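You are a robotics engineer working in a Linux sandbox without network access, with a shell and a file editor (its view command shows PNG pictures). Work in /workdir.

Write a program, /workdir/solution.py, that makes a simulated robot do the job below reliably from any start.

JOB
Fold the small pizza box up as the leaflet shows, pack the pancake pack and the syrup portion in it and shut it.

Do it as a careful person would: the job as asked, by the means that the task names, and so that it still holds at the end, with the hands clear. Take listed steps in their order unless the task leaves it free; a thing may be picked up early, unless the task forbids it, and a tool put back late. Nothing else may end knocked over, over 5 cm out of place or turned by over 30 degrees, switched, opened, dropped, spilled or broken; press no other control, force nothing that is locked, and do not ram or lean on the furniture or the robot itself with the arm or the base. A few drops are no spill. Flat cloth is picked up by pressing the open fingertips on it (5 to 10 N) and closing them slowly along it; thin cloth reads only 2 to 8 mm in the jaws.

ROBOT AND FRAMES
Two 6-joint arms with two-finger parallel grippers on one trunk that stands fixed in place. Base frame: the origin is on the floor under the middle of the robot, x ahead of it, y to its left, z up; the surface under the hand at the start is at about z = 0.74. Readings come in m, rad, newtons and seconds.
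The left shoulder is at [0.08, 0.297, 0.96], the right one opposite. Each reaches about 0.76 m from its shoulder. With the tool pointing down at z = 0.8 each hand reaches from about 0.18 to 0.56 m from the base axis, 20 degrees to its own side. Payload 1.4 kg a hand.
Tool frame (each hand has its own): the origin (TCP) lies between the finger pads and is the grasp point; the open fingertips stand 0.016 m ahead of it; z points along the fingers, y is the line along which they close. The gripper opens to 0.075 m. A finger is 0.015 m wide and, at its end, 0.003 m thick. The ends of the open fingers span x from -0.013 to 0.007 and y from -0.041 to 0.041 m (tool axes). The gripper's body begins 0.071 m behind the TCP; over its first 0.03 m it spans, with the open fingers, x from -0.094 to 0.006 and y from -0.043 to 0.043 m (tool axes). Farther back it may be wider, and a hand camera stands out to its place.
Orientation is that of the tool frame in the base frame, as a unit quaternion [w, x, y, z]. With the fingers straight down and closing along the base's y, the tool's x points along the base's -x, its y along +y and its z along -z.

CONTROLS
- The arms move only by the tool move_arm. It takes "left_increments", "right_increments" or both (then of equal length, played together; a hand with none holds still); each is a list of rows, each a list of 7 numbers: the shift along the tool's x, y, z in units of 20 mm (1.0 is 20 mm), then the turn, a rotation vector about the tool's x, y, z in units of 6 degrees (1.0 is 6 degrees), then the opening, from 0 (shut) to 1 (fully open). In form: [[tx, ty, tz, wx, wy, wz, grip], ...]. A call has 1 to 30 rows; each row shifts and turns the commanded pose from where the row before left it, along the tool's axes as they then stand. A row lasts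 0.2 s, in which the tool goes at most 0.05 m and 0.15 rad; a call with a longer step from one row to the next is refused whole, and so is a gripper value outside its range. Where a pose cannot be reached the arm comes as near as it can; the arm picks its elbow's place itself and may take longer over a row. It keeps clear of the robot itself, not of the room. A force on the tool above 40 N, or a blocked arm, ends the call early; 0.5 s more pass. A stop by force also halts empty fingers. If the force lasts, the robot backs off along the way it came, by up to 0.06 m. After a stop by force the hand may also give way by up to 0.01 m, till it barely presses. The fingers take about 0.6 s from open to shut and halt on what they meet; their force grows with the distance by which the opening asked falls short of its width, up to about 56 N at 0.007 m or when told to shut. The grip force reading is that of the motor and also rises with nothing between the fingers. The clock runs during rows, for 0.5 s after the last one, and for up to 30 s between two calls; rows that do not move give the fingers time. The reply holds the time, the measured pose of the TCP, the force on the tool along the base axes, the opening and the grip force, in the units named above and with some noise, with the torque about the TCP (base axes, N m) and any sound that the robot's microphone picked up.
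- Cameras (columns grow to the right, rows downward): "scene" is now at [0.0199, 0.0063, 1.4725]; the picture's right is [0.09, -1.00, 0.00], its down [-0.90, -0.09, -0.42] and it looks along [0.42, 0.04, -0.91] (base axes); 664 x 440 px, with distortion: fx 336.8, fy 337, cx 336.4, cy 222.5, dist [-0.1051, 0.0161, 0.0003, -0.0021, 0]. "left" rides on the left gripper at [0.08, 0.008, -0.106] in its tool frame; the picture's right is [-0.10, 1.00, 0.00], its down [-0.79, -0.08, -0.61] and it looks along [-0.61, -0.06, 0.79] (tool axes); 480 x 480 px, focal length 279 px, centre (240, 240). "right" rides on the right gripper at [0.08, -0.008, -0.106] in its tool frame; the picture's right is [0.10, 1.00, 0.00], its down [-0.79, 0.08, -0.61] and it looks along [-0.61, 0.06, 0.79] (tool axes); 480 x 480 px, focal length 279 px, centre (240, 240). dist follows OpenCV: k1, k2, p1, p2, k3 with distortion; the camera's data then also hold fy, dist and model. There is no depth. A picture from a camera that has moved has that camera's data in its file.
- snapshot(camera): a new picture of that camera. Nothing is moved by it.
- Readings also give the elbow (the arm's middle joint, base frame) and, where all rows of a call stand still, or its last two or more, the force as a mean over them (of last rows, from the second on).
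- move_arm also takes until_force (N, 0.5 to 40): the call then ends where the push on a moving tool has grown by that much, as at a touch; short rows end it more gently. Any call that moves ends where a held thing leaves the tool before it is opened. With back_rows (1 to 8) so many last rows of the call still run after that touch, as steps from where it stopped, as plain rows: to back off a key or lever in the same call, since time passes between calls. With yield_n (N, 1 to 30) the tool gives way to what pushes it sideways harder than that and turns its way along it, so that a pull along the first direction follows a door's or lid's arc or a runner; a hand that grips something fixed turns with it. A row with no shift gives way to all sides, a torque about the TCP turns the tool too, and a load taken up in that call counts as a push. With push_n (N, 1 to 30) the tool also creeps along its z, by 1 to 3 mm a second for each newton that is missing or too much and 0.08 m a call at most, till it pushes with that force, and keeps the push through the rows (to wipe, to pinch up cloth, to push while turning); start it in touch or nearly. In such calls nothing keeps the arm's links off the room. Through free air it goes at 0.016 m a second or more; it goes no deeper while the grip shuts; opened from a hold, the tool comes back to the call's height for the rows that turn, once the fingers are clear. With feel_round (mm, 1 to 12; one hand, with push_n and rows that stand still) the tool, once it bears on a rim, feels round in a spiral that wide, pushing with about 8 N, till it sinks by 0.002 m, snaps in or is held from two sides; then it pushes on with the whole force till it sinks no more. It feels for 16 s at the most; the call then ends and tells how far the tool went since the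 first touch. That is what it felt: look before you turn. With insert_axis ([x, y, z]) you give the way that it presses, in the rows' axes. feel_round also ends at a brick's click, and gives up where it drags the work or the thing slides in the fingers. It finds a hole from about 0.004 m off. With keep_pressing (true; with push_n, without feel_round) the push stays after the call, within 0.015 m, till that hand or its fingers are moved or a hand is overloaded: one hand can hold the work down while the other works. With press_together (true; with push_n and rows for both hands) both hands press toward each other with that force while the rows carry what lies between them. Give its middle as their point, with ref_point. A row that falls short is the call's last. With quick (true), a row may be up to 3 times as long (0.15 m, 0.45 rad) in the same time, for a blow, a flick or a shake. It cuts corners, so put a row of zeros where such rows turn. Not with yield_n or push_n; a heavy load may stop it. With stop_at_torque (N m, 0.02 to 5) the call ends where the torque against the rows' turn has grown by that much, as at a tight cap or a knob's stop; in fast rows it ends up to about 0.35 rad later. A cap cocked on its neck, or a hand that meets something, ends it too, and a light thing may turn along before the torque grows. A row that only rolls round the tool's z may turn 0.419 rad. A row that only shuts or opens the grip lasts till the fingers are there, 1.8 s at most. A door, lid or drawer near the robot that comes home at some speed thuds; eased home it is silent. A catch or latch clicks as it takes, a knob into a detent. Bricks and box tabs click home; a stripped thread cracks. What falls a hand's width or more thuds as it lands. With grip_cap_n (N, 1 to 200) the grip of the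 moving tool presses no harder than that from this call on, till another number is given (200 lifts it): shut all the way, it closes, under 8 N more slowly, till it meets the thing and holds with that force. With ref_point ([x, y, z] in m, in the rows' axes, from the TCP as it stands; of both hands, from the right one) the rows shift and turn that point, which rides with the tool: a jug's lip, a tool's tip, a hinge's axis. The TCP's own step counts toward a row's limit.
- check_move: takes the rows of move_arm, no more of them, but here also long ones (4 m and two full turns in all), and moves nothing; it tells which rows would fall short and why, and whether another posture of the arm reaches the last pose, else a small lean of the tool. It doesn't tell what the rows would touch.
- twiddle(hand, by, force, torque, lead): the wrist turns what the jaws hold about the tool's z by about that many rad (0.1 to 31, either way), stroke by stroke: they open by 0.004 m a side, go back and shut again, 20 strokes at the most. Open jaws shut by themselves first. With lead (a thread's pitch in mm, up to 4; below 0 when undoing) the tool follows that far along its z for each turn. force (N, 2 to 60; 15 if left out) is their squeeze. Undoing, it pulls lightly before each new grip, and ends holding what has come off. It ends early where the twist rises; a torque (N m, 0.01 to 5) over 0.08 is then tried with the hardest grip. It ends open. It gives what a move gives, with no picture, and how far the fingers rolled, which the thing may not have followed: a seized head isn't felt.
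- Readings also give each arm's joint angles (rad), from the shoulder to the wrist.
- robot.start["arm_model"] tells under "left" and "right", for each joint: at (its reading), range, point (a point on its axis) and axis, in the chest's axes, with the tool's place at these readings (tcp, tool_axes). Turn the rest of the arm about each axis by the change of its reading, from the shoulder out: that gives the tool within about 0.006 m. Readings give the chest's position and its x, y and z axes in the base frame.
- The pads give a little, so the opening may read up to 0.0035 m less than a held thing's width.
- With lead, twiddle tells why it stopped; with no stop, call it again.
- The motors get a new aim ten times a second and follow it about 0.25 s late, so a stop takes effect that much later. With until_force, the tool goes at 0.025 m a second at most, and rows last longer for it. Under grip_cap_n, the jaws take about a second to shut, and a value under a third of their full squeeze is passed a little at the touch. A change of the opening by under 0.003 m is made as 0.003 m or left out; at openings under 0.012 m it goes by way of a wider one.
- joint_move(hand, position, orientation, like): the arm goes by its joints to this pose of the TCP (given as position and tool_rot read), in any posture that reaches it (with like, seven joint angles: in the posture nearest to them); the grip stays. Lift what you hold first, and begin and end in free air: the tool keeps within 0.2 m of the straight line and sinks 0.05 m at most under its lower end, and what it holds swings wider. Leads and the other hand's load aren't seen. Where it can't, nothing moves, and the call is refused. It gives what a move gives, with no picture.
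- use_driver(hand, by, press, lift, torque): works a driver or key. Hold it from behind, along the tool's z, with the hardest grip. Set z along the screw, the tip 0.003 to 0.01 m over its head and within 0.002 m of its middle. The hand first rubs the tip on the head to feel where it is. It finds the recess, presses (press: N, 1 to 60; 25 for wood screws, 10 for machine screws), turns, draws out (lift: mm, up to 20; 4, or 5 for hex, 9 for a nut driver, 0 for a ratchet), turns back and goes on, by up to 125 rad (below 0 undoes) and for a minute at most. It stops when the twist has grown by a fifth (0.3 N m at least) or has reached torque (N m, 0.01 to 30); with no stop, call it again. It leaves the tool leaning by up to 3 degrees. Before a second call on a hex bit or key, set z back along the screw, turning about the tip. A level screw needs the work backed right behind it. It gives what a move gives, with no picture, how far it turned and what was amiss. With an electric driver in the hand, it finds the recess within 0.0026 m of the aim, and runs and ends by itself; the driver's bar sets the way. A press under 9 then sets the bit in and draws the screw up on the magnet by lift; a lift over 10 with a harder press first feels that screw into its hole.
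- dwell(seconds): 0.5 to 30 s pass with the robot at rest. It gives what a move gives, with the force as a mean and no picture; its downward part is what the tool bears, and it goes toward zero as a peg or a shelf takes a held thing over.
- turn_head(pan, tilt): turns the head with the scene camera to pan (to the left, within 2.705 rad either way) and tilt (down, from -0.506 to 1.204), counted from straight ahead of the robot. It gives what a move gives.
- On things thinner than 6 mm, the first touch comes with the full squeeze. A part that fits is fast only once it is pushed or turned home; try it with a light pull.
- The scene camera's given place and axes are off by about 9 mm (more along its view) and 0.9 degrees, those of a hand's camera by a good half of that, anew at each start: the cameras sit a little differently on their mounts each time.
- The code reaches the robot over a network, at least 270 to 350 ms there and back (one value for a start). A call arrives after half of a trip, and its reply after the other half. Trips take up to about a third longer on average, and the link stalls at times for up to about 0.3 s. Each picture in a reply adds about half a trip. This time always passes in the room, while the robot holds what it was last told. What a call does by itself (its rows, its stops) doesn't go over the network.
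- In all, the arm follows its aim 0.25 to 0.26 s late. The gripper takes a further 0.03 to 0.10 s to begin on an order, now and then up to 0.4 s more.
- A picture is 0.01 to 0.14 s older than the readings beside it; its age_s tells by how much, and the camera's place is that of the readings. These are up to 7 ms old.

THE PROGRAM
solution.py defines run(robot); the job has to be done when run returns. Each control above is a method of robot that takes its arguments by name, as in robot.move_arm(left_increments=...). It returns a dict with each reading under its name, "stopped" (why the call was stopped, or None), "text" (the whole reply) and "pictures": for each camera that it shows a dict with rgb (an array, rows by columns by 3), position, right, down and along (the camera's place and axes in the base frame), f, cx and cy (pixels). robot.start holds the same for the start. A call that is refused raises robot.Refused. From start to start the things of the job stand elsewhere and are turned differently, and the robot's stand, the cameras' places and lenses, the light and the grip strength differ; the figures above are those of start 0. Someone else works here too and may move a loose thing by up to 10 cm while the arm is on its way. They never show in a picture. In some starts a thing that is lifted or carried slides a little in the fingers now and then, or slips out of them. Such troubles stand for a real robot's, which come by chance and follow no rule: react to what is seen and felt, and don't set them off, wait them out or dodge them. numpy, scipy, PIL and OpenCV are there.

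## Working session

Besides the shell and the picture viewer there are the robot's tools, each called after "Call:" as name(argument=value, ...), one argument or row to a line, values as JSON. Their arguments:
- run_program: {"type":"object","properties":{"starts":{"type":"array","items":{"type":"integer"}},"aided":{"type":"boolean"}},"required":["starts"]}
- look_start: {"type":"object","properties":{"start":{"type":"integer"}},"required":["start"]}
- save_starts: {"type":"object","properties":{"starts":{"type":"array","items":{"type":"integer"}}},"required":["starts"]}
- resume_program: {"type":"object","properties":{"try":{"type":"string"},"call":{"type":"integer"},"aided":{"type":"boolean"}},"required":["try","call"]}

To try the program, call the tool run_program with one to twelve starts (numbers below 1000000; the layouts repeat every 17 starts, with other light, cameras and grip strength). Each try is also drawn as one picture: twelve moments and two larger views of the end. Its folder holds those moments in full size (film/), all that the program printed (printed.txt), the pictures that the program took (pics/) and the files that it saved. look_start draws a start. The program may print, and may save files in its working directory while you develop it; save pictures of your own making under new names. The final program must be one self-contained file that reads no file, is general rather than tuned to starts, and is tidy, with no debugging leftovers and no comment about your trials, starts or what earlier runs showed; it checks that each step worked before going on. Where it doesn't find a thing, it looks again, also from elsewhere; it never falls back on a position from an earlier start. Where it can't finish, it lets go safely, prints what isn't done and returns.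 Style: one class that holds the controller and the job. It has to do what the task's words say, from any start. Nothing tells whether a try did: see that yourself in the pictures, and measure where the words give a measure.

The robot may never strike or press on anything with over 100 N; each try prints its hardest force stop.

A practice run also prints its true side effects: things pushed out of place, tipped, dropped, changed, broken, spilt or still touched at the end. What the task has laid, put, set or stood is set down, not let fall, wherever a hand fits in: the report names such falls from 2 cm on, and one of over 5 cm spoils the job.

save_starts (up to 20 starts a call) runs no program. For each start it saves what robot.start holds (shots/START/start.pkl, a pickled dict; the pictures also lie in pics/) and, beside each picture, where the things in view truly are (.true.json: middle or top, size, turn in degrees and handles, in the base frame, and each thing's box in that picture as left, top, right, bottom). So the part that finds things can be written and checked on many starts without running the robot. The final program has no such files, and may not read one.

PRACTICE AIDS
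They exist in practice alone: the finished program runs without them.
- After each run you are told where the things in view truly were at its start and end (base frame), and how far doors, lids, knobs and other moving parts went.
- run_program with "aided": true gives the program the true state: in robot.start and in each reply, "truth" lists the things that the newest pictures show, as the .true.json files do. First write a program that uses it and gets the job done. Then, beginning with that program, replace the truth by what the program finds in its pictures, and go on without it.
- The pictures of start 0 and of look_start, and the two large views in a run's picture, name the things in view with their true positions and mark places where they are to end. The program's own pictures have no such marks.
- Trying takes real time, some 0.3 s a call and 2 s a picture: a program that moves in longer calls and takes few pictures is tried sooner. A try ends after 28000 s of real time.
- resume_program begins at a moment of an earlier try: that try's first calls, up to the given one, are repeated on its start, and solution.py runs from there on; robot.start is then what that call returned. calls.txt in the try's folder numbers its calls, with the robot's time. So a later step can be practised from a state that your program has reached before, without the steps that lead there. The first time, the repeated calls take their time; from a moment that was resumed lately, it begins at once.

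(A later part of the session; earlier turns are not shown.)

```bash
cd /workdir; cat d2/c_ways.py d2/d_ctl.py
```

```text
# ---- Paths of the fingertips, in the box's frame. Most come in parts, between which the job checks how things stand.
def pin(p, R, press, width=0):
    """The fingertips come down on the card and hold it on the table."""
    return [step(p + 60 * Z, R, width=width), step(p + 12 * Z, speed=25), step(p, speed=5), step(F=-6 * Z), step(F=-press * Z)]


UNPIN = [step(F=-6 * Z), step(rows=2), step(by=15 * Z, speed=8), step(by=60 * Z)]


def prise(crease, out, length, R0, start, inset=19):
    """One finger pins the card inside the crease, the other nips the panel's edge and the hand rolls it up.

    On the way the inner finger slides into the crease, where the rising panel stops it.
    """
    axis, inner = np.cross(out, Z), -np.sign(R0[:, 1] @ out) * Y / 2
    spot, force = crease - inset * out + 3 * Z, -5 * out - 20 * Z
    flat, wide, span = turn(axis, -3.5) @ R0, min(OPEN, inset + length + 10), inset + length * np.cos(np.radians(start))
    plant = [step(spot + 45 * Z, flat, width=wide, at=inner * wide), step(spot + 10 * Z, at=inner * wide, speed=15),
             step(spot, at=inner * wide, speed=5), step(F=-6 * Z, at=inner * wide * 0.7), step(F=-20 * Z, at=inner * wide * 0.8),
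             step(spot, F=force, M=-250 * axis, at=inner * span, width=0, rows=6)]
    roll = []
    for tilt in np.r_[-3.5:6:1.6, 6:50 - start / 2:2.4]:
        slid, ease = np.clip((tilt - 8) / 22, 0, 1), np.clip((tilt - 25) / 25, 0, 1)
        roll.append(step(spot + slid * (inset - 2) * out, turn(axis, tilt) @ R0, F=force + ease * (2 * out + 4 * Z),
                         M=axis * min(300, 12 * tilt), at=inner * (span - slid * inset), rows=1))
    leave = [step(spot, F=-10 * Z, at=inner * wide, width=wide, rows=3), step(spot, flat, F=-5 * Z, at=inner * wide),
             step(), step(by=14 * Z, speed=10), step(by=31 * Z)]
    return plant, roll, leave


def clamp(crease, out, length, R0, start, tilt):
    """The outer finger goes down beside the raised edge; the jaws shut and rise till they hold the panel's faces."""
    axis, outer = np.cross(out, Z), np.sign(R0[:, 1] @ out) * Y / 2
    along = -hinge(out, 90 - tilt)[0]
    edge = lambda angle: crease + 1.5 * Z + length * hinge(out, angle)[0] - 1.5 * hinge(out, angle)[1]
    depth = min(22, (edge(start)[2] - 2) / -along[2])
    span = lambda angle: (3 + depth * np.cos(np.radians(angle + tilt))) / np.sin(np.radians(angle + tilt))
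    tip, clear = edge(start) + depth * along, (12 - depth * along @ out) * out
    wide = min(OPEN, span(start) + 14 + clear @ out)
    path = [step(tip + clear + 45 * Z, turn(axis, -tilt) @ R0, width=wide, at=outer * wide),
            step(tip + clear + 8 * Z, at=outer * wide, speed=15), step(tip + clear, at=outer * wide, speed=5),
            step(tip, at=outer * wide, speed=8), step(tip, at=outer * span(start), width=span(start), rows=4)]
    for angle in np.linspace(start, 90 - tilt, 12)[1:]:
        path.append(step(edge(angle) + depth * along, at=outer * span(angle), width=span(angle) * (span(angle) > 12),
                         F=-3 * Z, M=axis * min(150, 7 * (angle - start)), rows=1))
    return path + [step(F=-3 * Z, M=axis * 150, width=0, rows=4)], length - depth


def between(start, end):
    """Angles from just after start to end, some 6 degrees apart."""
    return np.linspace(start, end, 2 + int(np.abs(np.subtract(end, start)).max() / 6))[1:]


def swing(crease, out, radius, R0, start, end, rest):
    """Turns a panel that is held by its faces about its crease, and eases it back to where it will stay."""
    axis = np.cross(out, Z)
    held = lambda angle, strain, rows=1: step(crease + 1.5 * Z + radius * hinge(out, angle)[0], turn(axis, angle - 90) @ R0,
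                                              F=-(3 + 5 * strain) * Z, M=axis * 500 * strain, rows=rows)
    return ([held(a, a / end) for a in between(start, end)] + [held(end, 1, 2)]
            + [held(a, (a - rest) / (end - rest)) for a in between(end, rest)])


def twist(foot, up, along, inward, radius, depth, flip, lean, start, end, moment):
    """Takes a flap from the end of its crease and twists it. The flap points `along` at 0 and `inward` at 90."""
    axis = np.cross(along, inward)
    fingers = -up * np.cos(np.radians(lean)) - along * np.sin(np.radians(lean))
    R0 = np.c_[np.cross(flip * inward, fingers), flip * inward, fingers]
    held = lambda a, **more: step(foot + turn(axis, a) @ along * radius, turn(axis, a) @ R0, **more)
    first = held(start)
    take = [step(first["p"] - first["R"][:, 2] * (depth + 18), first["R"], width=36), dict(first, speed=15), step(width=0, rows=4)]
    fold = [held(a, M=axis * moment * min(1, (a - start) / 30), rows=1) for a in between(start, end)] + [step(M=axis * moment, rows=3)]
    leave = [held(a, rows=1) for a in between(end, max(start, 0.6 * end))]
    return take, fold + leave, [step(width=26, rows=3), step(by=-leave[-1]["R"][:, 2] * (depth + 18), speed=20)]


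def on_front(wall, bend, reach, off=0):
    """The point `reach` along the inner wall and `off` its outer face, for the front wall's angle and the bend at its top."""
    along, inward = hinge(-Y, wall + bend)
    top = vec(0, -86.5, 1.5) + 51 * hinge(-Y, wall)[0] + 6.9 * hinge(-Y, wall + np.interp(bend, (0, 64, 140, 180), (0, 16, 16, 55)))[0]
    return top + reach * along - off * inward


def on_side(name, angle, y, lean, radius=31, **more):
    """The fingertips astride a side wall, leaning toward the front."""
    out = X if name == "RS" else -X
    R = turn(np.cross(out, Z), angle - 90) @ down(-90 * np.sign(lean), abs(lean))
    return step(81.5 * out + vec(0, y, 1.5) + radius * hinge(out, angle)[0], R, **more)


def side_grip(name, angle, y, lean):
    """Takes a side wall by its faces, and lets go of it."""
    if angle > 55:
        take = [on_side(name, angle, y, lean, 85, width=36), on_side(name, angle, y, lean, speed=15), step(width=0, rows=5)]
        return take, [step(rows=2), step(width=36, rows=3), step(by=60 * Z)]
    out = X if name == "RS" else -X
    return clamp(81.5 * out + y * Y, out, 51, down(-90 * np.sign(lean), abs(lean)), max(17, angle), 20)[0], [step(rows=2), step(width=60, rows=3), step(by=60 * Z)]


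def roll_over(wall0, bend0, x=39.0, near=33):
    """One finger rolls the inner wall over the ears. The other first holds a side upright, then backs the front wall."""
    inner = -Y / 2

    def touch(wall, bend, radius, off, width, tilt, lean, spin=0, push=0, press=0, **more):
        R = turn(X, lean) @ turn(Y, tilt) @ down(-90 - spin)
        inward = hinge(-Y, wall + bend)[1]
        corner = 7 * R[:, 0] * np.clip(5 * R[:, 0] @ inward, -1, 1)
        clear = off + 1.5 + max(0, 6 * (R @ inner) @ inward)
        return step(x * X + on_front(wall, bend, radius, clear) - corner, R, at=inner * width, width=width, F=push * inward - press * X, **more)

    def braced(bend, radius, lean, push, rows):
        drop = touch(89, bend, radius, 0, OPEN, 20, lean)["p"][2] - 36
        return touch(89, bend, radius, 0, np.hypot(drop, 44), np.degrees(np.arctan2(drop, 44)), lean, push=push, press=3, rows=rows)

    first = touch(wall0, bend0, near, 18, OPEN, 32, 20)
    push = [dict(first, p=first["p"] + vec(0, -15, 45)), dict(first, speed=15)]
    push += [touch(wall0 + (89 - wall0) * u, bend0 + 12 * u, near, 0, OPEN, 32, 20, push=3 * u, rows=1) for u in np.linspace(0, 1, 8)]
    over = [braced(bend0 + 16, near, 20, 4, 7)]
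    over += [braced(bend, near + 3 * u, 20 - 20 * u, 5 + 4 * u, 3) for bend, u in zip(np.linspace(bend0 + 30, 140, 6), np.linspace(0, 1, 6))]
    over += [touch(89, 140, 34, 0, 70, 10, 0, push=6, rows=4), touch(89, 140, 34, 0, 70, 28, 0, 88, push=6, rows=14)]
    R = over[-1]["R"]
    over += [step(vec(x, -84, 30), R, width=40, rows=7)]
    return push, over, [step(vec(x, -82, 22), R, width=0, F=-2 * Z, rows=4), step(F=-3 * Z, rows=6)]


def tray_grip(pitch):
    """Takes the finished front wall between the jaws."""
    return [step(vec(0, -83, 80), down(180, pitch), width=40), step(vec(0, -83, 30), speed=15), step(width=0, rows=6)]


def tuck(pitch):
    """The open fingers push both back ears in and then hold the tray's floor down."""
    return [[step(vec(0, 130, 85), down(90, pitch), width=68), step(vec(0, 130, 18), speed=15), step(vec(0, 75, 14), F=-2 * Y, speed=10),
             step(vec(0, 73, 3), F=-1 * Y, speed=5), step(F=-14 * Z)]]


UNTUCK = [step(rows=3), step(vec(0, 80, 25), speed=8), step(vec(0, 76, 70), speed=10), step(vec(0, 40, 110))]


def on_lid(wall, lid, s):
    """The point s along the lid, the way along it, and its inner face's normal."""
    up, inward = hinge(Y, wall + lid)
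    return vec(0, 86.5, 1.5) + 51.1 * hinge(Y, wall)[0] + s * up, up, inward


def lift_lid(R0, reach, *stops):
    """The flap in the jaws, through stops given as (back wall, lid, flap) angles."""
    return [step(on_lid(wall, lid, 163.1)[0] + reach * hinge(Y, wall + lid + flap)[0], turn(X, wall + lid + flap - 90) @ R0,
                 F=hinge(Y, wall)[1], rows=1) for start, end in zip(stops, stops[1:]) for wall, lid, flap in between(start, end)]


def bend_flap(wall, lid, start, pitch, end):
    """Takes the flap by its tip and folds it, lowering the lid as the hand tilts."""
    def held(wall, angle, back=0, **more):
        slope = wall + lid + angle
        return step(on_lid(wall, lid, 163.1)[0] + (22 + back) * hinge(Y, slope)[0], turn(X, slope - 90) @ down(180, pitch), **more)

    take = [held(wall, start, 45, width=44), held(wall, start, speed=15), step(width=0, rows=4)]
    fold = [held(wall, angle, M=X * min(130, 5 * (angle - start)), rows=1) for angle in between(start, end)] + [step(M=130 * X, rows=3)]
    fold += [held(*pair, rows=1) for pair in between((wall, end), (wall - 5, 0.6 * end))]
    return take, fold, [step(width=30, rows=3), held(wall - 5, 0.6 * end, 45, speed=20)]


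def shove(pitch, wall, lid, s, tilt, push=0, **more):
    """The shut fingers bear on the back of the lid at s."""
    p, _, inward = on_lid(wall, lid, s)
    return step(p - 3 * inward, turn(X, tilt - 90) @ down(180, pitch), width=0, F=push * inward, **more)


def fetch(p, heading, goal, facing, pitch, grip):
    """Takes a thing at p by its width and sets it down at the goal."""
    take = [step(p + 70 * Z, down(heading, pitch), width=OPEN), step(p + 25 * Z, speed=20), step(p, speed=8), step(width=0, rows=10)]
    put = [step(goal + 85 * Z, down(facing, pitch), width=0, rows=1), step(goal + 15 * Z, speed=15), step(goal, F=-2 * Z, speed=5), step(F=-3 * Z, rows=2)]
    return take, [step(p + 25 * Z, speed=10), step(p + 85 * Z, speed=25)], put, [step(width=grip + 10, rows=4), step(by=25 * Z, speed=10), step(by=70 * Z)]


def cradle(side, wall, lid, s, lean, roll, rolled=1, gap=0, push=1, squeeze=0, **more):
    """One finger bears on the back of the lid at s while the other one pushes a wing in."""
    p, up, inward = on_lid(wall, lid, s)
    width, tilt = 33 / np.sin(np.radians(roll)), turn(up, -side * roll * rolled)
    p = p - 4 * inward + side * X * (72 - width * np.cos(np.radians(roll)))
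    fingers = tilt @ inward * np.cos(np.radians(lean)) - up * np.sin(np.radians(lean))
    width = min(OPEN, width + gap)
    return step(p, np.c_[np.cross(tilt @ X, fingers), tilt @ X, fingers], width=width, at=-side * Y * width / 2,
                F=push * inward - squeeze * side * X, **more)


def steer_wing(side, lean, roll):
    """Keeps a wing pushed in while the lid comes down between the sides, and lets go of it."""
    at = lambda lid, **more: cradle(side, 90, lid, 128, lean + 34 - lid, roll, **more)
    return ([at(34, squeeze=2, rows=5), at(34, squeeze=5, rows=3)], [at(lid, squeeze=5, rows=3) for lid in (42, 50, 60)],
            [at(60, gap=30, push=0, rows=4), step(by=vec(20 * side, 20, 50))])


def far_cradle(wall, lid, lean):
    """Raises the lid from behind, with a finger ready beside the far wing."""
    stops = np.linspace((wall, lid, 148, np.clip(112 - wall - lid, 45, 88)), (90, max(lid, 24), 146, 22), 4)
    first = cradle(-1, *stops[0], 24, 0.5, 30, 0)
    rise = [dict(first, p=first["p"] + vec(0, 30, -22)), dict(first, speed=10)]
    rise += [cradle(-1, *stop, 24, 0.5, 30, speed=15) for stop in stops[1:]]
    return rise + [cradle(-1, 90, 34, 128, lean, 29, 0.4, 30, speed=8)], *steer_wing(-1, lean, 29)


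def near_cradle(lean):
    first = cradle(1, 90, 34, 128, lean, 45, 0.7, 30, 0)
    return [dict(first, p=first["p"] - 30 * on_lid(90, 34, 0)[2]), dict(first, speed=10)], *steer_wing(1, lean, 45)


def lip(lid, pitch, gap=0, roll=27, push=0, squeeze=0, **more):
    """One finger bears on the top of the lid while the other one pushes the flap in."""
    p, up, inward = on_lid(90, lid, 163.1)
    width = 60 + min(gap, 15)
    return step(p - 3 * inward + (gap - width + 5) * up, turn(X, roll + lid - 90) @ down(180, pitch), width=width, at=-Y * width / 2,
                F=push * inward + squeeze * Y, **more)


def shut(lid, pitch):
    """Steers the flap behind the front wall, then rolls that finger out while the other one takes the lid home."""
    first = lip(lid, pitch, 30)
    steer = [lip(lid + 3, pitch, push=2, squeeze=2, rows=6), lip(lid + 5, pitch, push=2, squeeze=5, rows=3)]
    steer += [lip(a, pitch, push=2, squeeze=5, rows=3) for a in np.linspace(lid + 5, 83, 4)[1:]]
    home = [lip(85, pitch, push=3, rows=3), lip(86, pitch, 15, 12, 3, rows=4), lip(88, pitch, 15, 0, 2, rows=4)]
    return [dict(first, p=first["p"] + 35 * Z), dict(first, speed=10)], steer, home, [step(rows=2), step(by=50 * Z, speed=10)]


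def backstop(pitch):
    """The open fingertips stand behind the back wall and take the push on the flap."""
    at = lambda gap, **more: step(vec(0, 93 + gap, 28), down(-90, pitch), width=OPEN, **more)
    return ([at(25), at(2, speed=8)], [at(0, F=-2 * Y, rows=6), at(0, F=-5 * Y, rows=3)], [at(0, rows=3)],
            [at(20, rows=4), step(by=vec(0, 20, 60))])

class PizzaBoxJob:
    def __init__(self, robot):
        self.robot, self.reply = robot, robot.start
        self.flaws = dict(USUAL_FLAWS)
        self.skew = {name: np.zeros(6) for name in ("scene", *HANDS)}  # true less given pose of each camera
        self.front, self.back = HANDS  # the hands at the front wall's end and at the lid's
        self.leaflet = self.edge = None
        self.clicks = 0
        self.wanted = None  # the thing that is being fetched
        self.tray = None  # the waypoint at which the front hand holds the front wall, while it does
        self.box, self.angle, self.things = ROOM, dict.fromkeys(CREASES, 0.0), {}
        self.command, self.aim, self.mount, self.unsure = {}, {}, {}, set()
        for hand in HANDS:
            self.adopt(hand)
            (p, R), (c, C) = self.read(hand), given_pose(robot.start["pictures"][hand])
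            self.mount[hand] = (c - p) @ R, R.T @ C

    # ---- Moving the arms

    def read(self, hand):
        w, *xyz = self.reply[hand + "_tool_rot"]
        R = Rotation.from_quat([*xyz, w]).as_matrix()
        return 1000 * vec(*self.reply[hand + "_position"]) + R @ TIP, R

    def width(self, hand):
        return 1000 * self.reply[hand + "_grip_width"]

    def pose(self, hand):
        return true_pose(hand, self.flaws[hand], *self.read(hand))

    def adopt(self, hand):
        width = self.aim[hand][3] if hand in self.aim else min(OPEN, self.width(hand))
        self.command[hand] = self.read(hand)
        self.aim[hand] = (*self.pose(hand), np.zeros(6), width)

    def room(self, poses):
        """How many mm the arms keep from their limits, each other and what stands around, along the poses' last axis."""
        room, balls, n = {}, [], len(HULL)
        off_plate = lambda b: (np.hypot(np.maximum(b[..., 0] - 152, 0), np.maximum(b[..., 2] - 848, 0)) - RADII)[..., 3:].min(-1)
        for hand, (p, R, wrench, width) in poses.items():
            q, spare = motor_angles(hand, self.flaws[hand], p, R)
            b = hull(hand, p, R, width)
            balls.append(b[..., :n, :])
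            room[hand, "reach"] = 3 * spare
            room[hand, "joints"] = 150 * np.minimum(q - LIMITS[0], LIMITS[1] - q).min(-1)
            room[hand, "table"] = (b[..., 2] - TABLE - RADII)[..., :n - 1].min(-1)
            room[hand, "plate"] = off_plate(b) - 14
            if np.abs(wrench[..., :3]).max() > 5:
                q = wound_up(hand, q, wrench)
                beyond = forward(hand, q)[0][3]
                room[hand, "force"] = np.minimum(off_plate(hull(hand, *beyond, width)) - 4, 8 + 150 * np.minimum(q - LIMITS[0], LIMITS[1] - q).min(-1))
                room[hand, "strain"] = 125 - np.linalg.norm(beyond[0] - p, axis=-1)
            if self.leaflet:
                room[hand, "leaflet"] = (self.off_leaflet(b) - RADII).min(-1)
                room[hand, "edge"] = np.where(p[..., 2] < TABLE + 8, ((b[..., n::len(FINGERS), :] - self.edge[0]) @ self.edge[1]).min(-1), 99)
            for name in self.things.keys() - {self.wanted}:
                room[hand, name] = (self.off_thing(name, b) - RADII).min(-1)
        if len(balls) > 1:
            gaps = np.linalg.norm(balls[0][..., None, :] - balls[1][..., None, :, :], axis=-1)
            room["arms"] = (gaps - RADII[:n] - RADII[:n, None]).min((-1, -2)) - 5
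        return {key: value.min(-1) for key, value in room.items()}

    def off_leaflet(self, points):
        origin, axes, size = self.leaflet
        return np.linalg.norm(np.maximum(np.abs((points - origin) @ axes) - size, 0), axis=-1)

    def off_thing(self, name, points):
        (origin, axes), half = self.things[name], SIZES[name] / 2
        return np.linalg.norm(np.maximum(np.abs((points - origin) @ axes - half * Z) - half, 0), axis=-1)

    def margins(self, rows):
        """The room along rows for one or both hands, the other hand staying where it is."""
        n = max(map(len, rows.values()))
        room = self.room({hand: columns(rows.get(hand, [self.aim[hand]]), n) for hand in HANDS})
        return {key: value for key, value in room.items() if key == "arms" or key[0] in rows}

    def margin(self, rows):
        return min(self.margins(rows).values())

    def rows(self, hand, path, frame=None):
        """The rows of a path from its own first waypoint on."""
        return sample(self.aim[hand], [dict(path[0], rows=1)] + path[1:], frame or self.box)

    def move(self, hand, path, cap=200, tag="", **other):
        """Follows waypoints in the box's frame, the other hand keeping step with its own."""
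        if not self.play({h: sample(self.aim[h], mine, self.box) for h, mine in {hand: path, **other}.items()}, cap, tag):
            raise Mishap("a hand was stopped")

    def play(self, rows, cap=200, tag=""):
        """The soft joints are wound up beyond each pose by as much as gives the forces asked for."""
        self.audit(rows)
        n, goals = max(map(len, rows.values())), {}
        for hand, mine in rows.items():
            p, R, wrench, width = columns(mine, n)
            q = wound_up(hand, motor_angles(hand, self.flaws[hand], p, R)[0], wrench)
            goals[hand] = list(zip(*forward(hand, np.clip(q, *LIMITS))[0][3], np.minimum(width, OPEN)))
            self.aim[hand] = mine[-1]
        table = {hand: [] for hand in rows}
        for i in range(n):
            legs = {}
            for hand in rows:
                (p0, R0), (p1, R1, _) = self.command[hand], goals[hand][i]
                legs[hand] = p1 - R1 @ TIP - p0 + R0 @ TIP, logm(R0.T @ R1)
            k = 1 + int(max(max(np.linalg.norm(d) / 48, np.linalg.norm(w) / 0.145) for d, w in legs.values()))
            for hand, (d, w) in legs.items():
                for j in range(k):
                    shift = (self.command[hand][1] @ expm(w * j / k)).T @ d / k
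                    table[hand].append([*map(float, np.r_[shift / 20, np.degrees(w) / k / 6, goals[hand][i][2] / OPEN])])
                self.command[hand] = goals[hand][i][:2]
        for i in range(0, len(table[hand]), 30):
            self.reply = self.robot.move_arm(grip_cap_n=cap, **{h + "_increments": t[i:i + 30] for h, t in table.items()})
            self.clicks += "click" in self.reply.get("heard", "")
            halted = self.reply["stopped"] or any("out of reach" in key for key in self.reply)
            if halted:
                break
        self.show(rows, tag, halted)
        if halted:
            for hand in rows:
                self.adopt(hand)
                self.unsure.add(hand)
        return not halted

    def reseat(self, hand):
        """After a stop the command's whereabouts are lost; a move by the joints in free air sets it anew."""
        p, R = self.read(hand)
        p = p + 10 * Z
        *xyz, w = Rotation.from_matrix(R).as_quat()
        self.reply = self.robot.joint_move(hand=hand, position=((p - R @ TIP) / 1000).tolist(), orientation=[w, *xyz],
                                           like=self.reply[hand + "_joint angles"])
        self.adopt(hand)
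        self.command[hand] = p, R
        self.unsure.discard(hand)

    def clearance(self, hand, rows):
        """For each row, how far the hand and the forearm stay from the card and the table."""
        card = np.concatenate([t + CARD[name] @ Q.T for name, (t, Q) in placements(self.angle, self.box).items()])
        balls = hull(hand, *columns(rows, len(rows), (0, 1, 3)))[:, 4:]
        return (np.minimum(cKDTree(card).query(balls)[0], balls[..., 2] - TABLE) - RADII[4:]).min(1)

    def route(self, hand, start, end):
        """Rows through free air: away from the start, across by the joints, and in to the end."""
        rest = (*forward(hand, np.radians([0, 10, -10, 65, 0, 0]))[0][3], np.zeros(6), end[3])

        def across(a, b):
            q0, q1 = inverse(hand, *a[:2])[0], inverse(hand, *b[:2])[0]
            n = 2 + int(max(np.abs(q1 - q0).max() / 0.11, np.linalg.norm(b[0] - a[0]) / 38))
            return [(p, R, np.zeros(6), end[3]) for p, R in zip(*forward(hand, np.linspace(q0, q1, n)[1:])[0][3])]

        def exits(row):
            ways = [[step(by=up * Z - back * row[1][:, 2], speed=25)]
                    for up, back in ((0, 0), (30, 0), (0, 40), (70, 0), (40, 50), (120, 0), (0, 100), (80, 80), (180, 0))]
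            ways += [[step(by=-back * row[1][:, 2], speed=25), step(by=up * Z, speed=25)] for up, back in ((90, 70), (130, 110))]
            ways = [sample(row, way, ROOM) for way in ways]
            floor, room = min(self.clearance(hand, [row])[0], 25) - 6, min(self.margin({hand: [row]}), 10) - 6
            return [way for way in ways if self.clearance(hand, way).min() >= floor and self.margin({hand: way}) >= room] or ways[:1]

        options = [(leave, via, enter) for leave in exits(start) for enter in exits(end) for via in ([], [rest])]
        best = None
        for leave, via, enter in sorted(options, key=lambda o: len(o[0]) + 14 * len(o[1]) + len(o[2])):
            stops = [leave[-1], *via, enter[-1]]
            middle = sum((across(a, b) for a, b in zip(stops, stops[1:])), [])
            room = min(self.clearance(hand, middle).min() - 15, self.margin({hand: middle}))
            if best is None or room > best[0]:
                best = room, leave + middle + enter[-2::-1] + [end]
            if room >= 8:
                break
        self.note("route", round(best[0]), len(best[1])) if best[0] < 8 else 0
        return best[1]

    def travel(self, hand, goal, frame=None, cap=200):
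        for _ in range(3):
            if hand in self.unsure:
                self.play({hand: sample(self.aim[hand], [step(by=Z * max(10, TABLE + 80 - self.aim[hand][0][2]))], ROOM)}, cap)
                self.reseat(hand)
            if self.play({hand: self.route(hand, self.aim[hand], self.rows(hand, [goal], frame)[0])}, cap, "travel"):
                return
        raise Unfinished("the way is blocked")

    def park(self, *hands):
        for hand in hands:
            side = np.sign(FOOT[hand][1])
            goal = step(vec(270, 420 * side, 960), down(30 * side, 5), width=OPEN)
            if np.linalg.norm(self.aim[hand][0] - goal["p"]) > 25:
                self.travel(hand, goal, ROOM)
```

```bash
cd /workdir; cat d2/e_see.py d2/f_plan.py
```

```text
    # ---- Seeing

    def camera(self, name, given, flaws, skew):
        """The true pose of a camera from the given one."""
        p, R = given
        if name in HANDS:
            c, C = self.mount[name]
            p, R = true_pose(name, flaws[name], p - R @ C.T @ c, R @ C.T)
            p, R = p + R @ c, R @ C
        return p + R @ skew[name][:3], R @ expm(skew[name][3:])

    def look(self, name):
        picture = self.robot.snapshot(camera=name)["pictures"][name]
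        view = dict(picture, name=name, given=given_pose(picture))
        view["p"], view["R"] = self.camera(name, view["given"], self.flaws, self.skew)
        solids = []
        for hand in HANDS:
            (p, R), width = self.pose(hand), self.width(hand)
            solids += [p + (FINGER + width / 2 * Y) * (1, side, 1) @ R.T for side in (1, -1)] + [p + PALM @ R.T]
            if hand != name:
                solids += [c + (r + 3) * BALL for c, r in zip(hull(hand, p, R, width), HULL[:, 4])]
        return develop(view, paint(view, solids))

    def survey(self):
        """Finds the flat blank with the arms out of the way. If its lid lies to the left, the job is done in mirror image."""
        flat, middle = slabs(ROOM, self.angle), (vec(420, 0, TABLE), np.eye(3))
        for pan, tilt in ((0.05, 1.12), (0.05, 0.95), (0.4, 1.1), (-0.3, 1.1)):
            self.reply = self.robot.turn_head(pan=pan, tilt=tilt)
            view = self.look("scene")
            pose = match(view, view["brown"], flat, middle, 600, np.arange(0, 360, 4))[1]
            (origin, axes), _, share, _ = align([dict(view)], pose, self.angle, dict(box=(30, 8), scene=(7, 0.7)), (6, 4, 3, 2, 2))
            if share > 0.6:
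                mirrored = axes[0, 0] > 0
                self.box = origin, axes * vec(-1 if mirrored else 1, 1, 1)
                self.front, self.back = HANDS[::-1] if mirrored else HANDS
                self.edge, self.leaflet = find_edge(view), find_leaflet(view)
                return view
        raise Unfinished("the blank is not to be seen")

    def vantage(self, hand, target, swing, pitch, roll, distance):
        """The waypoint in the room from which a hand's camera has the target above its fingers."""
        ray = target - FOOT[hand]
        R = down(np.degrees(np.arctan2(ray[1], ray[0])) + swing, pitch, roll)
        return step(target - R @ (self.mount[hand][0] + distance * unit(vec(-0.35, 0, 1))), R, width=OPEN)

    def visit(self, hand, targets, way):
        """Brings a hand's camera to one of the targets from a given side, if there is room for that."""
        for distance, target in itertools.product((230, 280, 330), targets):
            goal = self.vantage(hand, target, *way, distance)
            rows = self.rows(hand, [goal], ROOM)
            if self.margin({hand: rows}) > 25 and self.clearance(hand, rows)[0] > 50:
                self.travel(hand, goal, ROOM)
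                return True
        return False

    def tour(self, hand):
        """Pictures of the blank from many sides."""
        targets = sorted((self.box[0] + self.box[1] @ vec(x, y, 0) for x in (0, 60, -60) for y in (-70, 20, 110, 200)),
                         key=lambda p: np.linalg.norm(p - FOOT[hand] * (0, 0.5, 1) - 400 * X))
        ways = ((0, 10, 0), (60, 10, 0), (35, 28, -25), (0, 10, -35), (-60, 10, 0), (-35, 28, 25), (0, 10, 35), (0, -15, 0), (0, 35, 0))
        views = [self.look(hand) for way in ways if self.visit(hand, targets, way)]
        self.park(hand)
        return views

    def calibrate(self, views):
        """Finds the arms' flaws and the cameras' skew that explain where the views show the blank and the fingertips."""
        doubt = np.r_[6, 6, 9, [0.011] * 3, [3.3, 3.3, 6, 0.006, 0.006, 0.005] * 2,
                      np.tile(np.r_[8, 3, 1.3, np.radians([0.5, 0.15, 0.3, 1.9, 1.7, 2.8]), 1, 1.1, 1.1], 2), 30, 30, 0.1]
        tips = {hand: (FINGERTIP + self.width(hand) / 2 * Y) * np.array([(1, 1, 1), (1, -1, 1)]) for hand in HANDS}
        mine = {name: [view for view in views if view["name"] == name] for name in ("scene", *HANDS)}

        def unpack(x):
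            x = x * doubt
            flaws = {hand: USUAL_FLAWS[hand] + d for hand, d in zip(HANDS, x[18:42].reshape(2, 12))}
            return flaws, dict(zip(mine, x[:18].reshape(3, 6))), vec(*x[42:44], 0), expm(x[44] * Z)

        def predicted(name, given, flaws, skew, shift, spin):
            p, R = self.camera(name, given, flaws, skew)
            return self.box[0] + (p - self.box[0] - shift) @ spin, spin.T @ R

        def tip_pixels(hand, skew):
            c, C = self.mount[hand]
            return project(dict(mine[hand][0], p=c + C @ skew[:3], R=C @ expm(skew[3:])), tips[hand])

        def sighted(view, first):
            if first and view["name"] in HANDS:
                swivel(view, self.box)
                align([view], self.box, self.angle, {view["name"]: (25, 8)}, (20, 14, 10))
            *_, share, information = align([view], self.box, self.angle, {view["name"]: (25, 8)}, (7, 5, 3, 2, 2))
            spread = np.linalg.inv(information[-7:, -7:] + np.diag(vec(*[100] * 3, 1, 1, 1, 0.4) ** -2))[:6, :6] / 3
            weight = np.linalg.cholesky(np.linalg.inv(spread + np.diag(vec(*[0.4] * 3, *[0.0012] * 3) ** 2))).T
            return *view["given"], view["p"], view["R"], weight * (share > 0.6)

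        def misfits(x):
            model = unpack(x)
            errors = [(tip_pixels(hand, model[1][hand]) - seen[hand]).ravel() / 0.5 for hand in HANDS]
            for name, (c, C, p, R, weight) in sightings.items():
                c, C = predicted(name, (c, C), *model)
                error = apply(weight, np.c_[c - p, logm(C @ R.swapaxes(1, 2))])
                errors.append((error / (1 + (error ** 2).sum(1, keepdims=True) / 25) ** 0.25).ravel())
            return np.concatenate(errors + [x])

        x = np.zeros(len(doubt))
        light = {hand: np.percentile([view["light"] for view in mine[hand]], 80, axis=0) for hand in HANDS}
        seen = {hand: [fingertip(light[hand], guess) for guess in tip_pixels(hand, np.zeros(6))] for hand in HANDS}
        for first in (True, False):
            for view in views:
                view["p"], view["R"] = predicted(view["name"], view["given"], *unpack(x))
            sightings = {name: columns([sighted(view, first) for view in mine[name]], 0, range(5)) for name in mine}
            fit = least_squares(misfits, x, max_nfev=12)
            x = fit.x
        self.debug = fit.fun
        self.flaws, self.skew, shift, spin = unpack(x)
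        self.box = self.box[0] + shift, spin @ self.box[1]
        for hand in HANDS:
            self.aim[hand] = (*true_pose(hand, self.flaws[hand], *self.command[hand]), *self.aim[hand][2:])

    def spot(self, name, view, reach):
        """The score and the pose of a thing to pack in a view, beside the box and the leaflet."""
        origin, axes, size = self.leaflet
        others = [origin + CUBE * (size + 8) @ axes.T] + slabs(self.box, self.angle)
        others += [p + SKINS[other] @ R.T for other, (p, R) in self.things.items() if other != name]
        warm = np.where(cv2.dilate(paint(view, others), np.ones((5, 5))), 0, np.nan_to_num(np.clip((view["tint"] - 0.05) / 0.025, -1, 1)))
        pose = self.things.get(name, (vec(420, 0, TABLE), np.eye(3)))
        oblong = SIZES[name][0] > SIZES[name][1]
        for reach, turns in ((reach, np.arange(0, 180, 9)), (25, np.arange(-12, 13, 3))):
            score, pose = match(view, np.float32(warm), [SKINS[name]], pose, reach, turns if oblong else [0])
        return score, pose

    def fit(self, views, loose):
        """Fits the box to the views, searching through all angles of the loose creases. Returns the share of its outline that fits."""
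        spread = {name: 0.3 if abs(a) < 0.8 else 3 for name, a in self.angle.items()} | dict.fromkeys(loose, 6) | {"WT": 1}
        spread.update(box=(25, 6), scene=(0.7, 0.07), left=(1.5, 0.4), right=(1.5, 0.4))
        copies, expected = lambda n=3: [dict(view) for view in views[:n]], dict(self.angle)
        box, angle, share, _ = align(copies(1), self.box, expected, spread, (12, 8, 5, 3))
        if share < 0.7:
            found = match(views[0], views[0]["brown"], slabs(ROOM, expected), self.box, 160, np.arange(-45, 46, 3))[1]
            box, angle, share, _ = max((box, angle, share + 0.05, _), align(copies(1), found, expected, spread, (6, 4, 3)), key=lambda fit: fit[2])
        for _ in range(2):
            for crease in loose:
                tried = [a for a in angle[crease] + np.arange(-120, 120, 3) if LEAST.get(crease, -3) <= a <= MOST.get(crease, 95)] or [expected[crease]]
                angle[crease] = max(tried, key=lambda a: evidence(views, box, angle | {crease: a}, crease) - min(abs(a - expected[crease]) / 4, 7))
            box, angle, share, _ = align(copies(), box, angle, spread | {"box": (4, 1.5)}, (5, 3, 2, 2))
            if share > 0.93:
                break
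        return share, box, angle

    def perceive(self, views, loose):
        best = self.fit(views, loose)
        if best[0] < 0.88:
            share, box, angle = self.fit(views, [name for name in CREASES if name != "WT"])
            best = (share, box, angle) if share > best[0] + 0.04 else best
        share, self.box, self.angle = best
        return share

    # ---- Choosing how to do a thing, and where on the table

    def choose(self, way, busy=None, enough=20):
        """The room, the option and the rows of the first option with enough room, else of the one with most.

        `busy` holds the rows that the other hand goes through meanwhile; the hand itself then counts as at its path's end.
        """
        best = -np.inf, None, None
        for option in way.options:
            rows = self.rows(way.hand, sum(way.make(*option), []))
            room = min(self.room({way.hand: columns(rows, 0)}).values())
            if busy and room > best[0]:
                mine = rows[-1:] if len(busy) > 1 else rows
                room = min(room, self.room({way.hand: columns(mine, 0), self.other(way.hand): columns(busy, 0)})["arms"] + 8)
            if room > best[0]:
                best = room, option, rows
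            if room >= enough:
                break
        return best

    def other(self, hand):
        return self.front if hand == self.back else self.back

    def room_for(self, work, hold=None):
        """The room for some manoeuvres of one hand and for the other hand's hold, and the rows of the former."""
        rooms, options, _ = zip(*map(self.choose, work))
        rows = sum((self.rows(way.hand, sum(way.make(*option)[:way.held], [])) for way, option in zip(work, options) if way.held != 0), [])
        return min(*rooms, self.choose(hold, rows)[0] if hold else 99), rows

    def approach(self, way, busy=None, cap=200):
        """Brings the hand to the start of a manoeuvre and gives its parts, made from a fresh look at things."""
        for _ in range(4):
            room, option, rows = self.choose(way, busy or [self.aim[self.other(way.hand)]])
            self.note("choose", round(room)) if room < 8 else 0
            if room < -12:
                raise Mishap("there is no room")
            far = np.linalg.norm(rows[0][0] - self.aim[way.hand][0]) > 30
            self.travel(way.hand, way.make(*option)[0][0], cap=cap)
            if far:
                self.see()
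            parts = way.make(*option)
            rows = self.rows(way.hand, sum(parts, []))
            if np.linalg.norm(rows[0][0] - self.aim[way.hand][0]) < 12 and self.margin({way.hand: rows}) > -20:
                return parts
        raise Mishap("things keep moving")

    def room_at(self, way, origins, axes, enough=30):
        """Roughly, the room for a manoeuvre with the box at each of many places."""
        best, mirror = np.full(len(origins), -99.0), mirroring(self.box[1])
        for option in way.options:
            left = best < enough
            if left.any():
                p, R, wrench, width = columns(extremes(self.rows(way.hand, sum(way.make(*option), []), ROOM)), 0)
                turned = lambda v: v @ axes[left].swapaxes(1, 2)
                p, wrench = origins[left, None] + turned(p), np.concatenate([turned(wrench[:, :3]), mirror[1] * turned(wrench[:, 3:])], -1)
                room = self.room({way.hand: (p, axes[left, None] @ R * mirror, wrench, np.broadcast_to(width, p.shape[:-1]))})
                best[left] = np.maximum(best[left], np.min(list(room.values()), 0))
        return best

    def card_room(self, origins, axes):
        """How far the card keeps from the leaflet, the things and the robot, and its floor from the table's edge."""
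        card = np.concatenate([t + CARD[name] @ Q.T for name, (t, Q) in placements(self.angle, ROOM).items()])
        card = origins[:, None] + card @ axes.swapaxes(1, 2)
        room = [self.off_leaflet(card), card[..., 0] - 160, (card[:, :len(CARD["floor"])] - self.edge[0]) @ self.edge[1] + 10]
        return np.min([part.min(1) for part in room + [self.off_thing(name, card) for name in self.things]], 0)

    def drags(self):
        """The holds with which the box can be slid: on the tray's front, on a raised side, or else on the flat card."""
        if self.tray:
            return [Way(self.front, lambda _: [[self.tray], []], [(None,)])]
        names = [name for name in ("RS", "LS") if self.angle[name] > 55] or [name for name in ("RS", "LS") if self.angle[name] > 15]
        drags = [Way(hand, lambda name, *how: side_grip(name, self.angle[name], *how), [(name, y * end, lean * end)])
                 for name in names for hand, end in ((self.back, 1), (self.front, -1)) for y, lean in ((10, 15), (40, 28))]
        pins = [Way(hand, lambda *how: [pin(*how, 6, 60), UNPIN], [(vec(x, 30 * end, 3), down(-90 * end + swing, 15))])
                for hand, end in ((self.back, 1), (self.front, -1)) for x in (0, -45) for swing in (-40 * end, 0)]
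        return [drag for drag in drags if self.choose(drag)[0] > 0] or [drag for drag in pins if self.choose(drag)[0] > 0]

    def better_place(self, jobs, enough):
        """A drag, and the places and turns through which it takes the box to more room; None if there is none.

        Each job is some work and a hold, and room for any one of them will do.
        """
        (origin, axes), here = self.box, max(self.room_for(*job)[0] for job in jobs)
        drags = here < enough and self.drags()
        if not drags:
            return None
        turns = 0 if isinstance(drags[0].options[0][0], np.ndarray) else 10
        grid = np.array(product(range(-13, 14), range(-12, 13), range(-turns, turns + 1)))
        origins, frames = origin + grid * (20, 25, 0), turn(Z, 8 * grid[:, 2]) @ axes
        near = (np.abs(origins * mirroring(axes) - (410, 70, TABLE)) < (135, 160, 1)).all(1) & (frames[:, 0, 0] < -0.68) | (np.abs(grid) < 2).all(1)
        grid, origins, frames = grid[near], origins[near], frames[near]
        card, start = self.card_room(origins, frames), np.abs(grid).sum(1).argmin()
        a, b = cKDTree(grid).query_pairs(1.8, output_type="ndarray").T
        costs, before = [], []
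        for drag in drags:
            p, R, wrench, width = self.rows(drag.hand, drag.make(*drag.options[0])[0], ROOM)[-1]
            reach = self.room_at(Way(drag.hand, lambda: [[step(p, R, width=width)]], [()]), origins, frames)
            toll = 0.45 + np.maximum(12 - card, 0) / 3 + np.maximum(12 - reach, 0) / 3
            graph = coo_matrix((np.linalg.norm(grid[a] - grid[b], axis=1) * (toll[a] + toll[b]) / 2, (a, b)), (len(grid),) * 2)
            for found, part in zip((costs, before), dijkstra(graph, False, start, True)):
                found.append(part)
        cost, best = np.min(costs, 0), (here + 2, None)
        for work, hold in jobs:
            room = np.minimum(card + 5, 30)
            for way in work + [hold] * bool(hold):
                left = room - cost > max(best[0], -40)
                room[~left] = -np.inf
                room[left] = np.minimum(room[left], self.room_at(way, origins[left], frames[left]))
            for _ in range(6):
                i = (room - cost).argmax()
                if min(room[i], 20) - cost[i] > best[0]:
                    self.box = origins[i], frames[i]
                    best = max(best, (min(room[i], self.room_for(work, hold)[0], 20) - cost[i], i), key=lambda pair: pair[0])
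                    room[np.abs(grid - grid[i]).max(1) < 2] = -np.inf
        self.box, route = (origin, axes), [best[1]]
        if best[1] is None:
            return None
        self.note("place", round(here), "->", round(best[0] + cost[best[1]]), "cost", round(cost[best[1]]), grid[best[1]])
        which = np.argmin(costs, 0)[best[1]]
        while route[-1] != start:
            route.append(before[which][route[-1]])
        return drags[which], origins[route[::-1]], 8 * grid[route[::-1], 2]

    def place(self, *jobs):
        """Slides the box over the table till there is room for one of these jobs."""
        for enough in (12, 4, 0, -5):
            found = self.better_place(jobs, enough)
            if not found:
                return
            drag, origins, spins = found
            hand, release = drag.hand, []
            self.park(self.other(hand))
            if not self.tray:
                grip, release = self.approach(drag)
                self.move(hand, grip, tag="drag")
            (origin, axes), (p, R, wrench, width) = self.box, self.aim[hand]
            if np.linalg.norm(origin - origins[0]) < 15 and self.width(hand) > 0.8:
                stops = np.c_[origins, spins]
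                stops = np.concatenate([np.linspace(a, b, 4)[1:] for a, b in zip(stops, stops[1:])] + [stops[-1:]] * 2)
                force = min(-3, wrench[2]) * (Z - 0.45 * unit(origins[-1] - origins[-2]))
                rows = [(goal + Q @ (p - origin), Q @ R, np.r_[force, 0 * Z], width) for goal, Q in zip(stops[:, :3], turn(Z, stops[:, 3]))]
                self.box = origins[-1], turn(Z, spins[-1]) @ axes
                if not self.play({hand: rows}, TRAY_GRIP if self.tray else 200, "slide"):
                    raise Mishap("the box is stuck")
            if release:
                self.move(hand, release)
            name = drag.options[0][0]
            self.see(**{name: max(35, self.angle[name])} if isinstance(name, str) else {})
```

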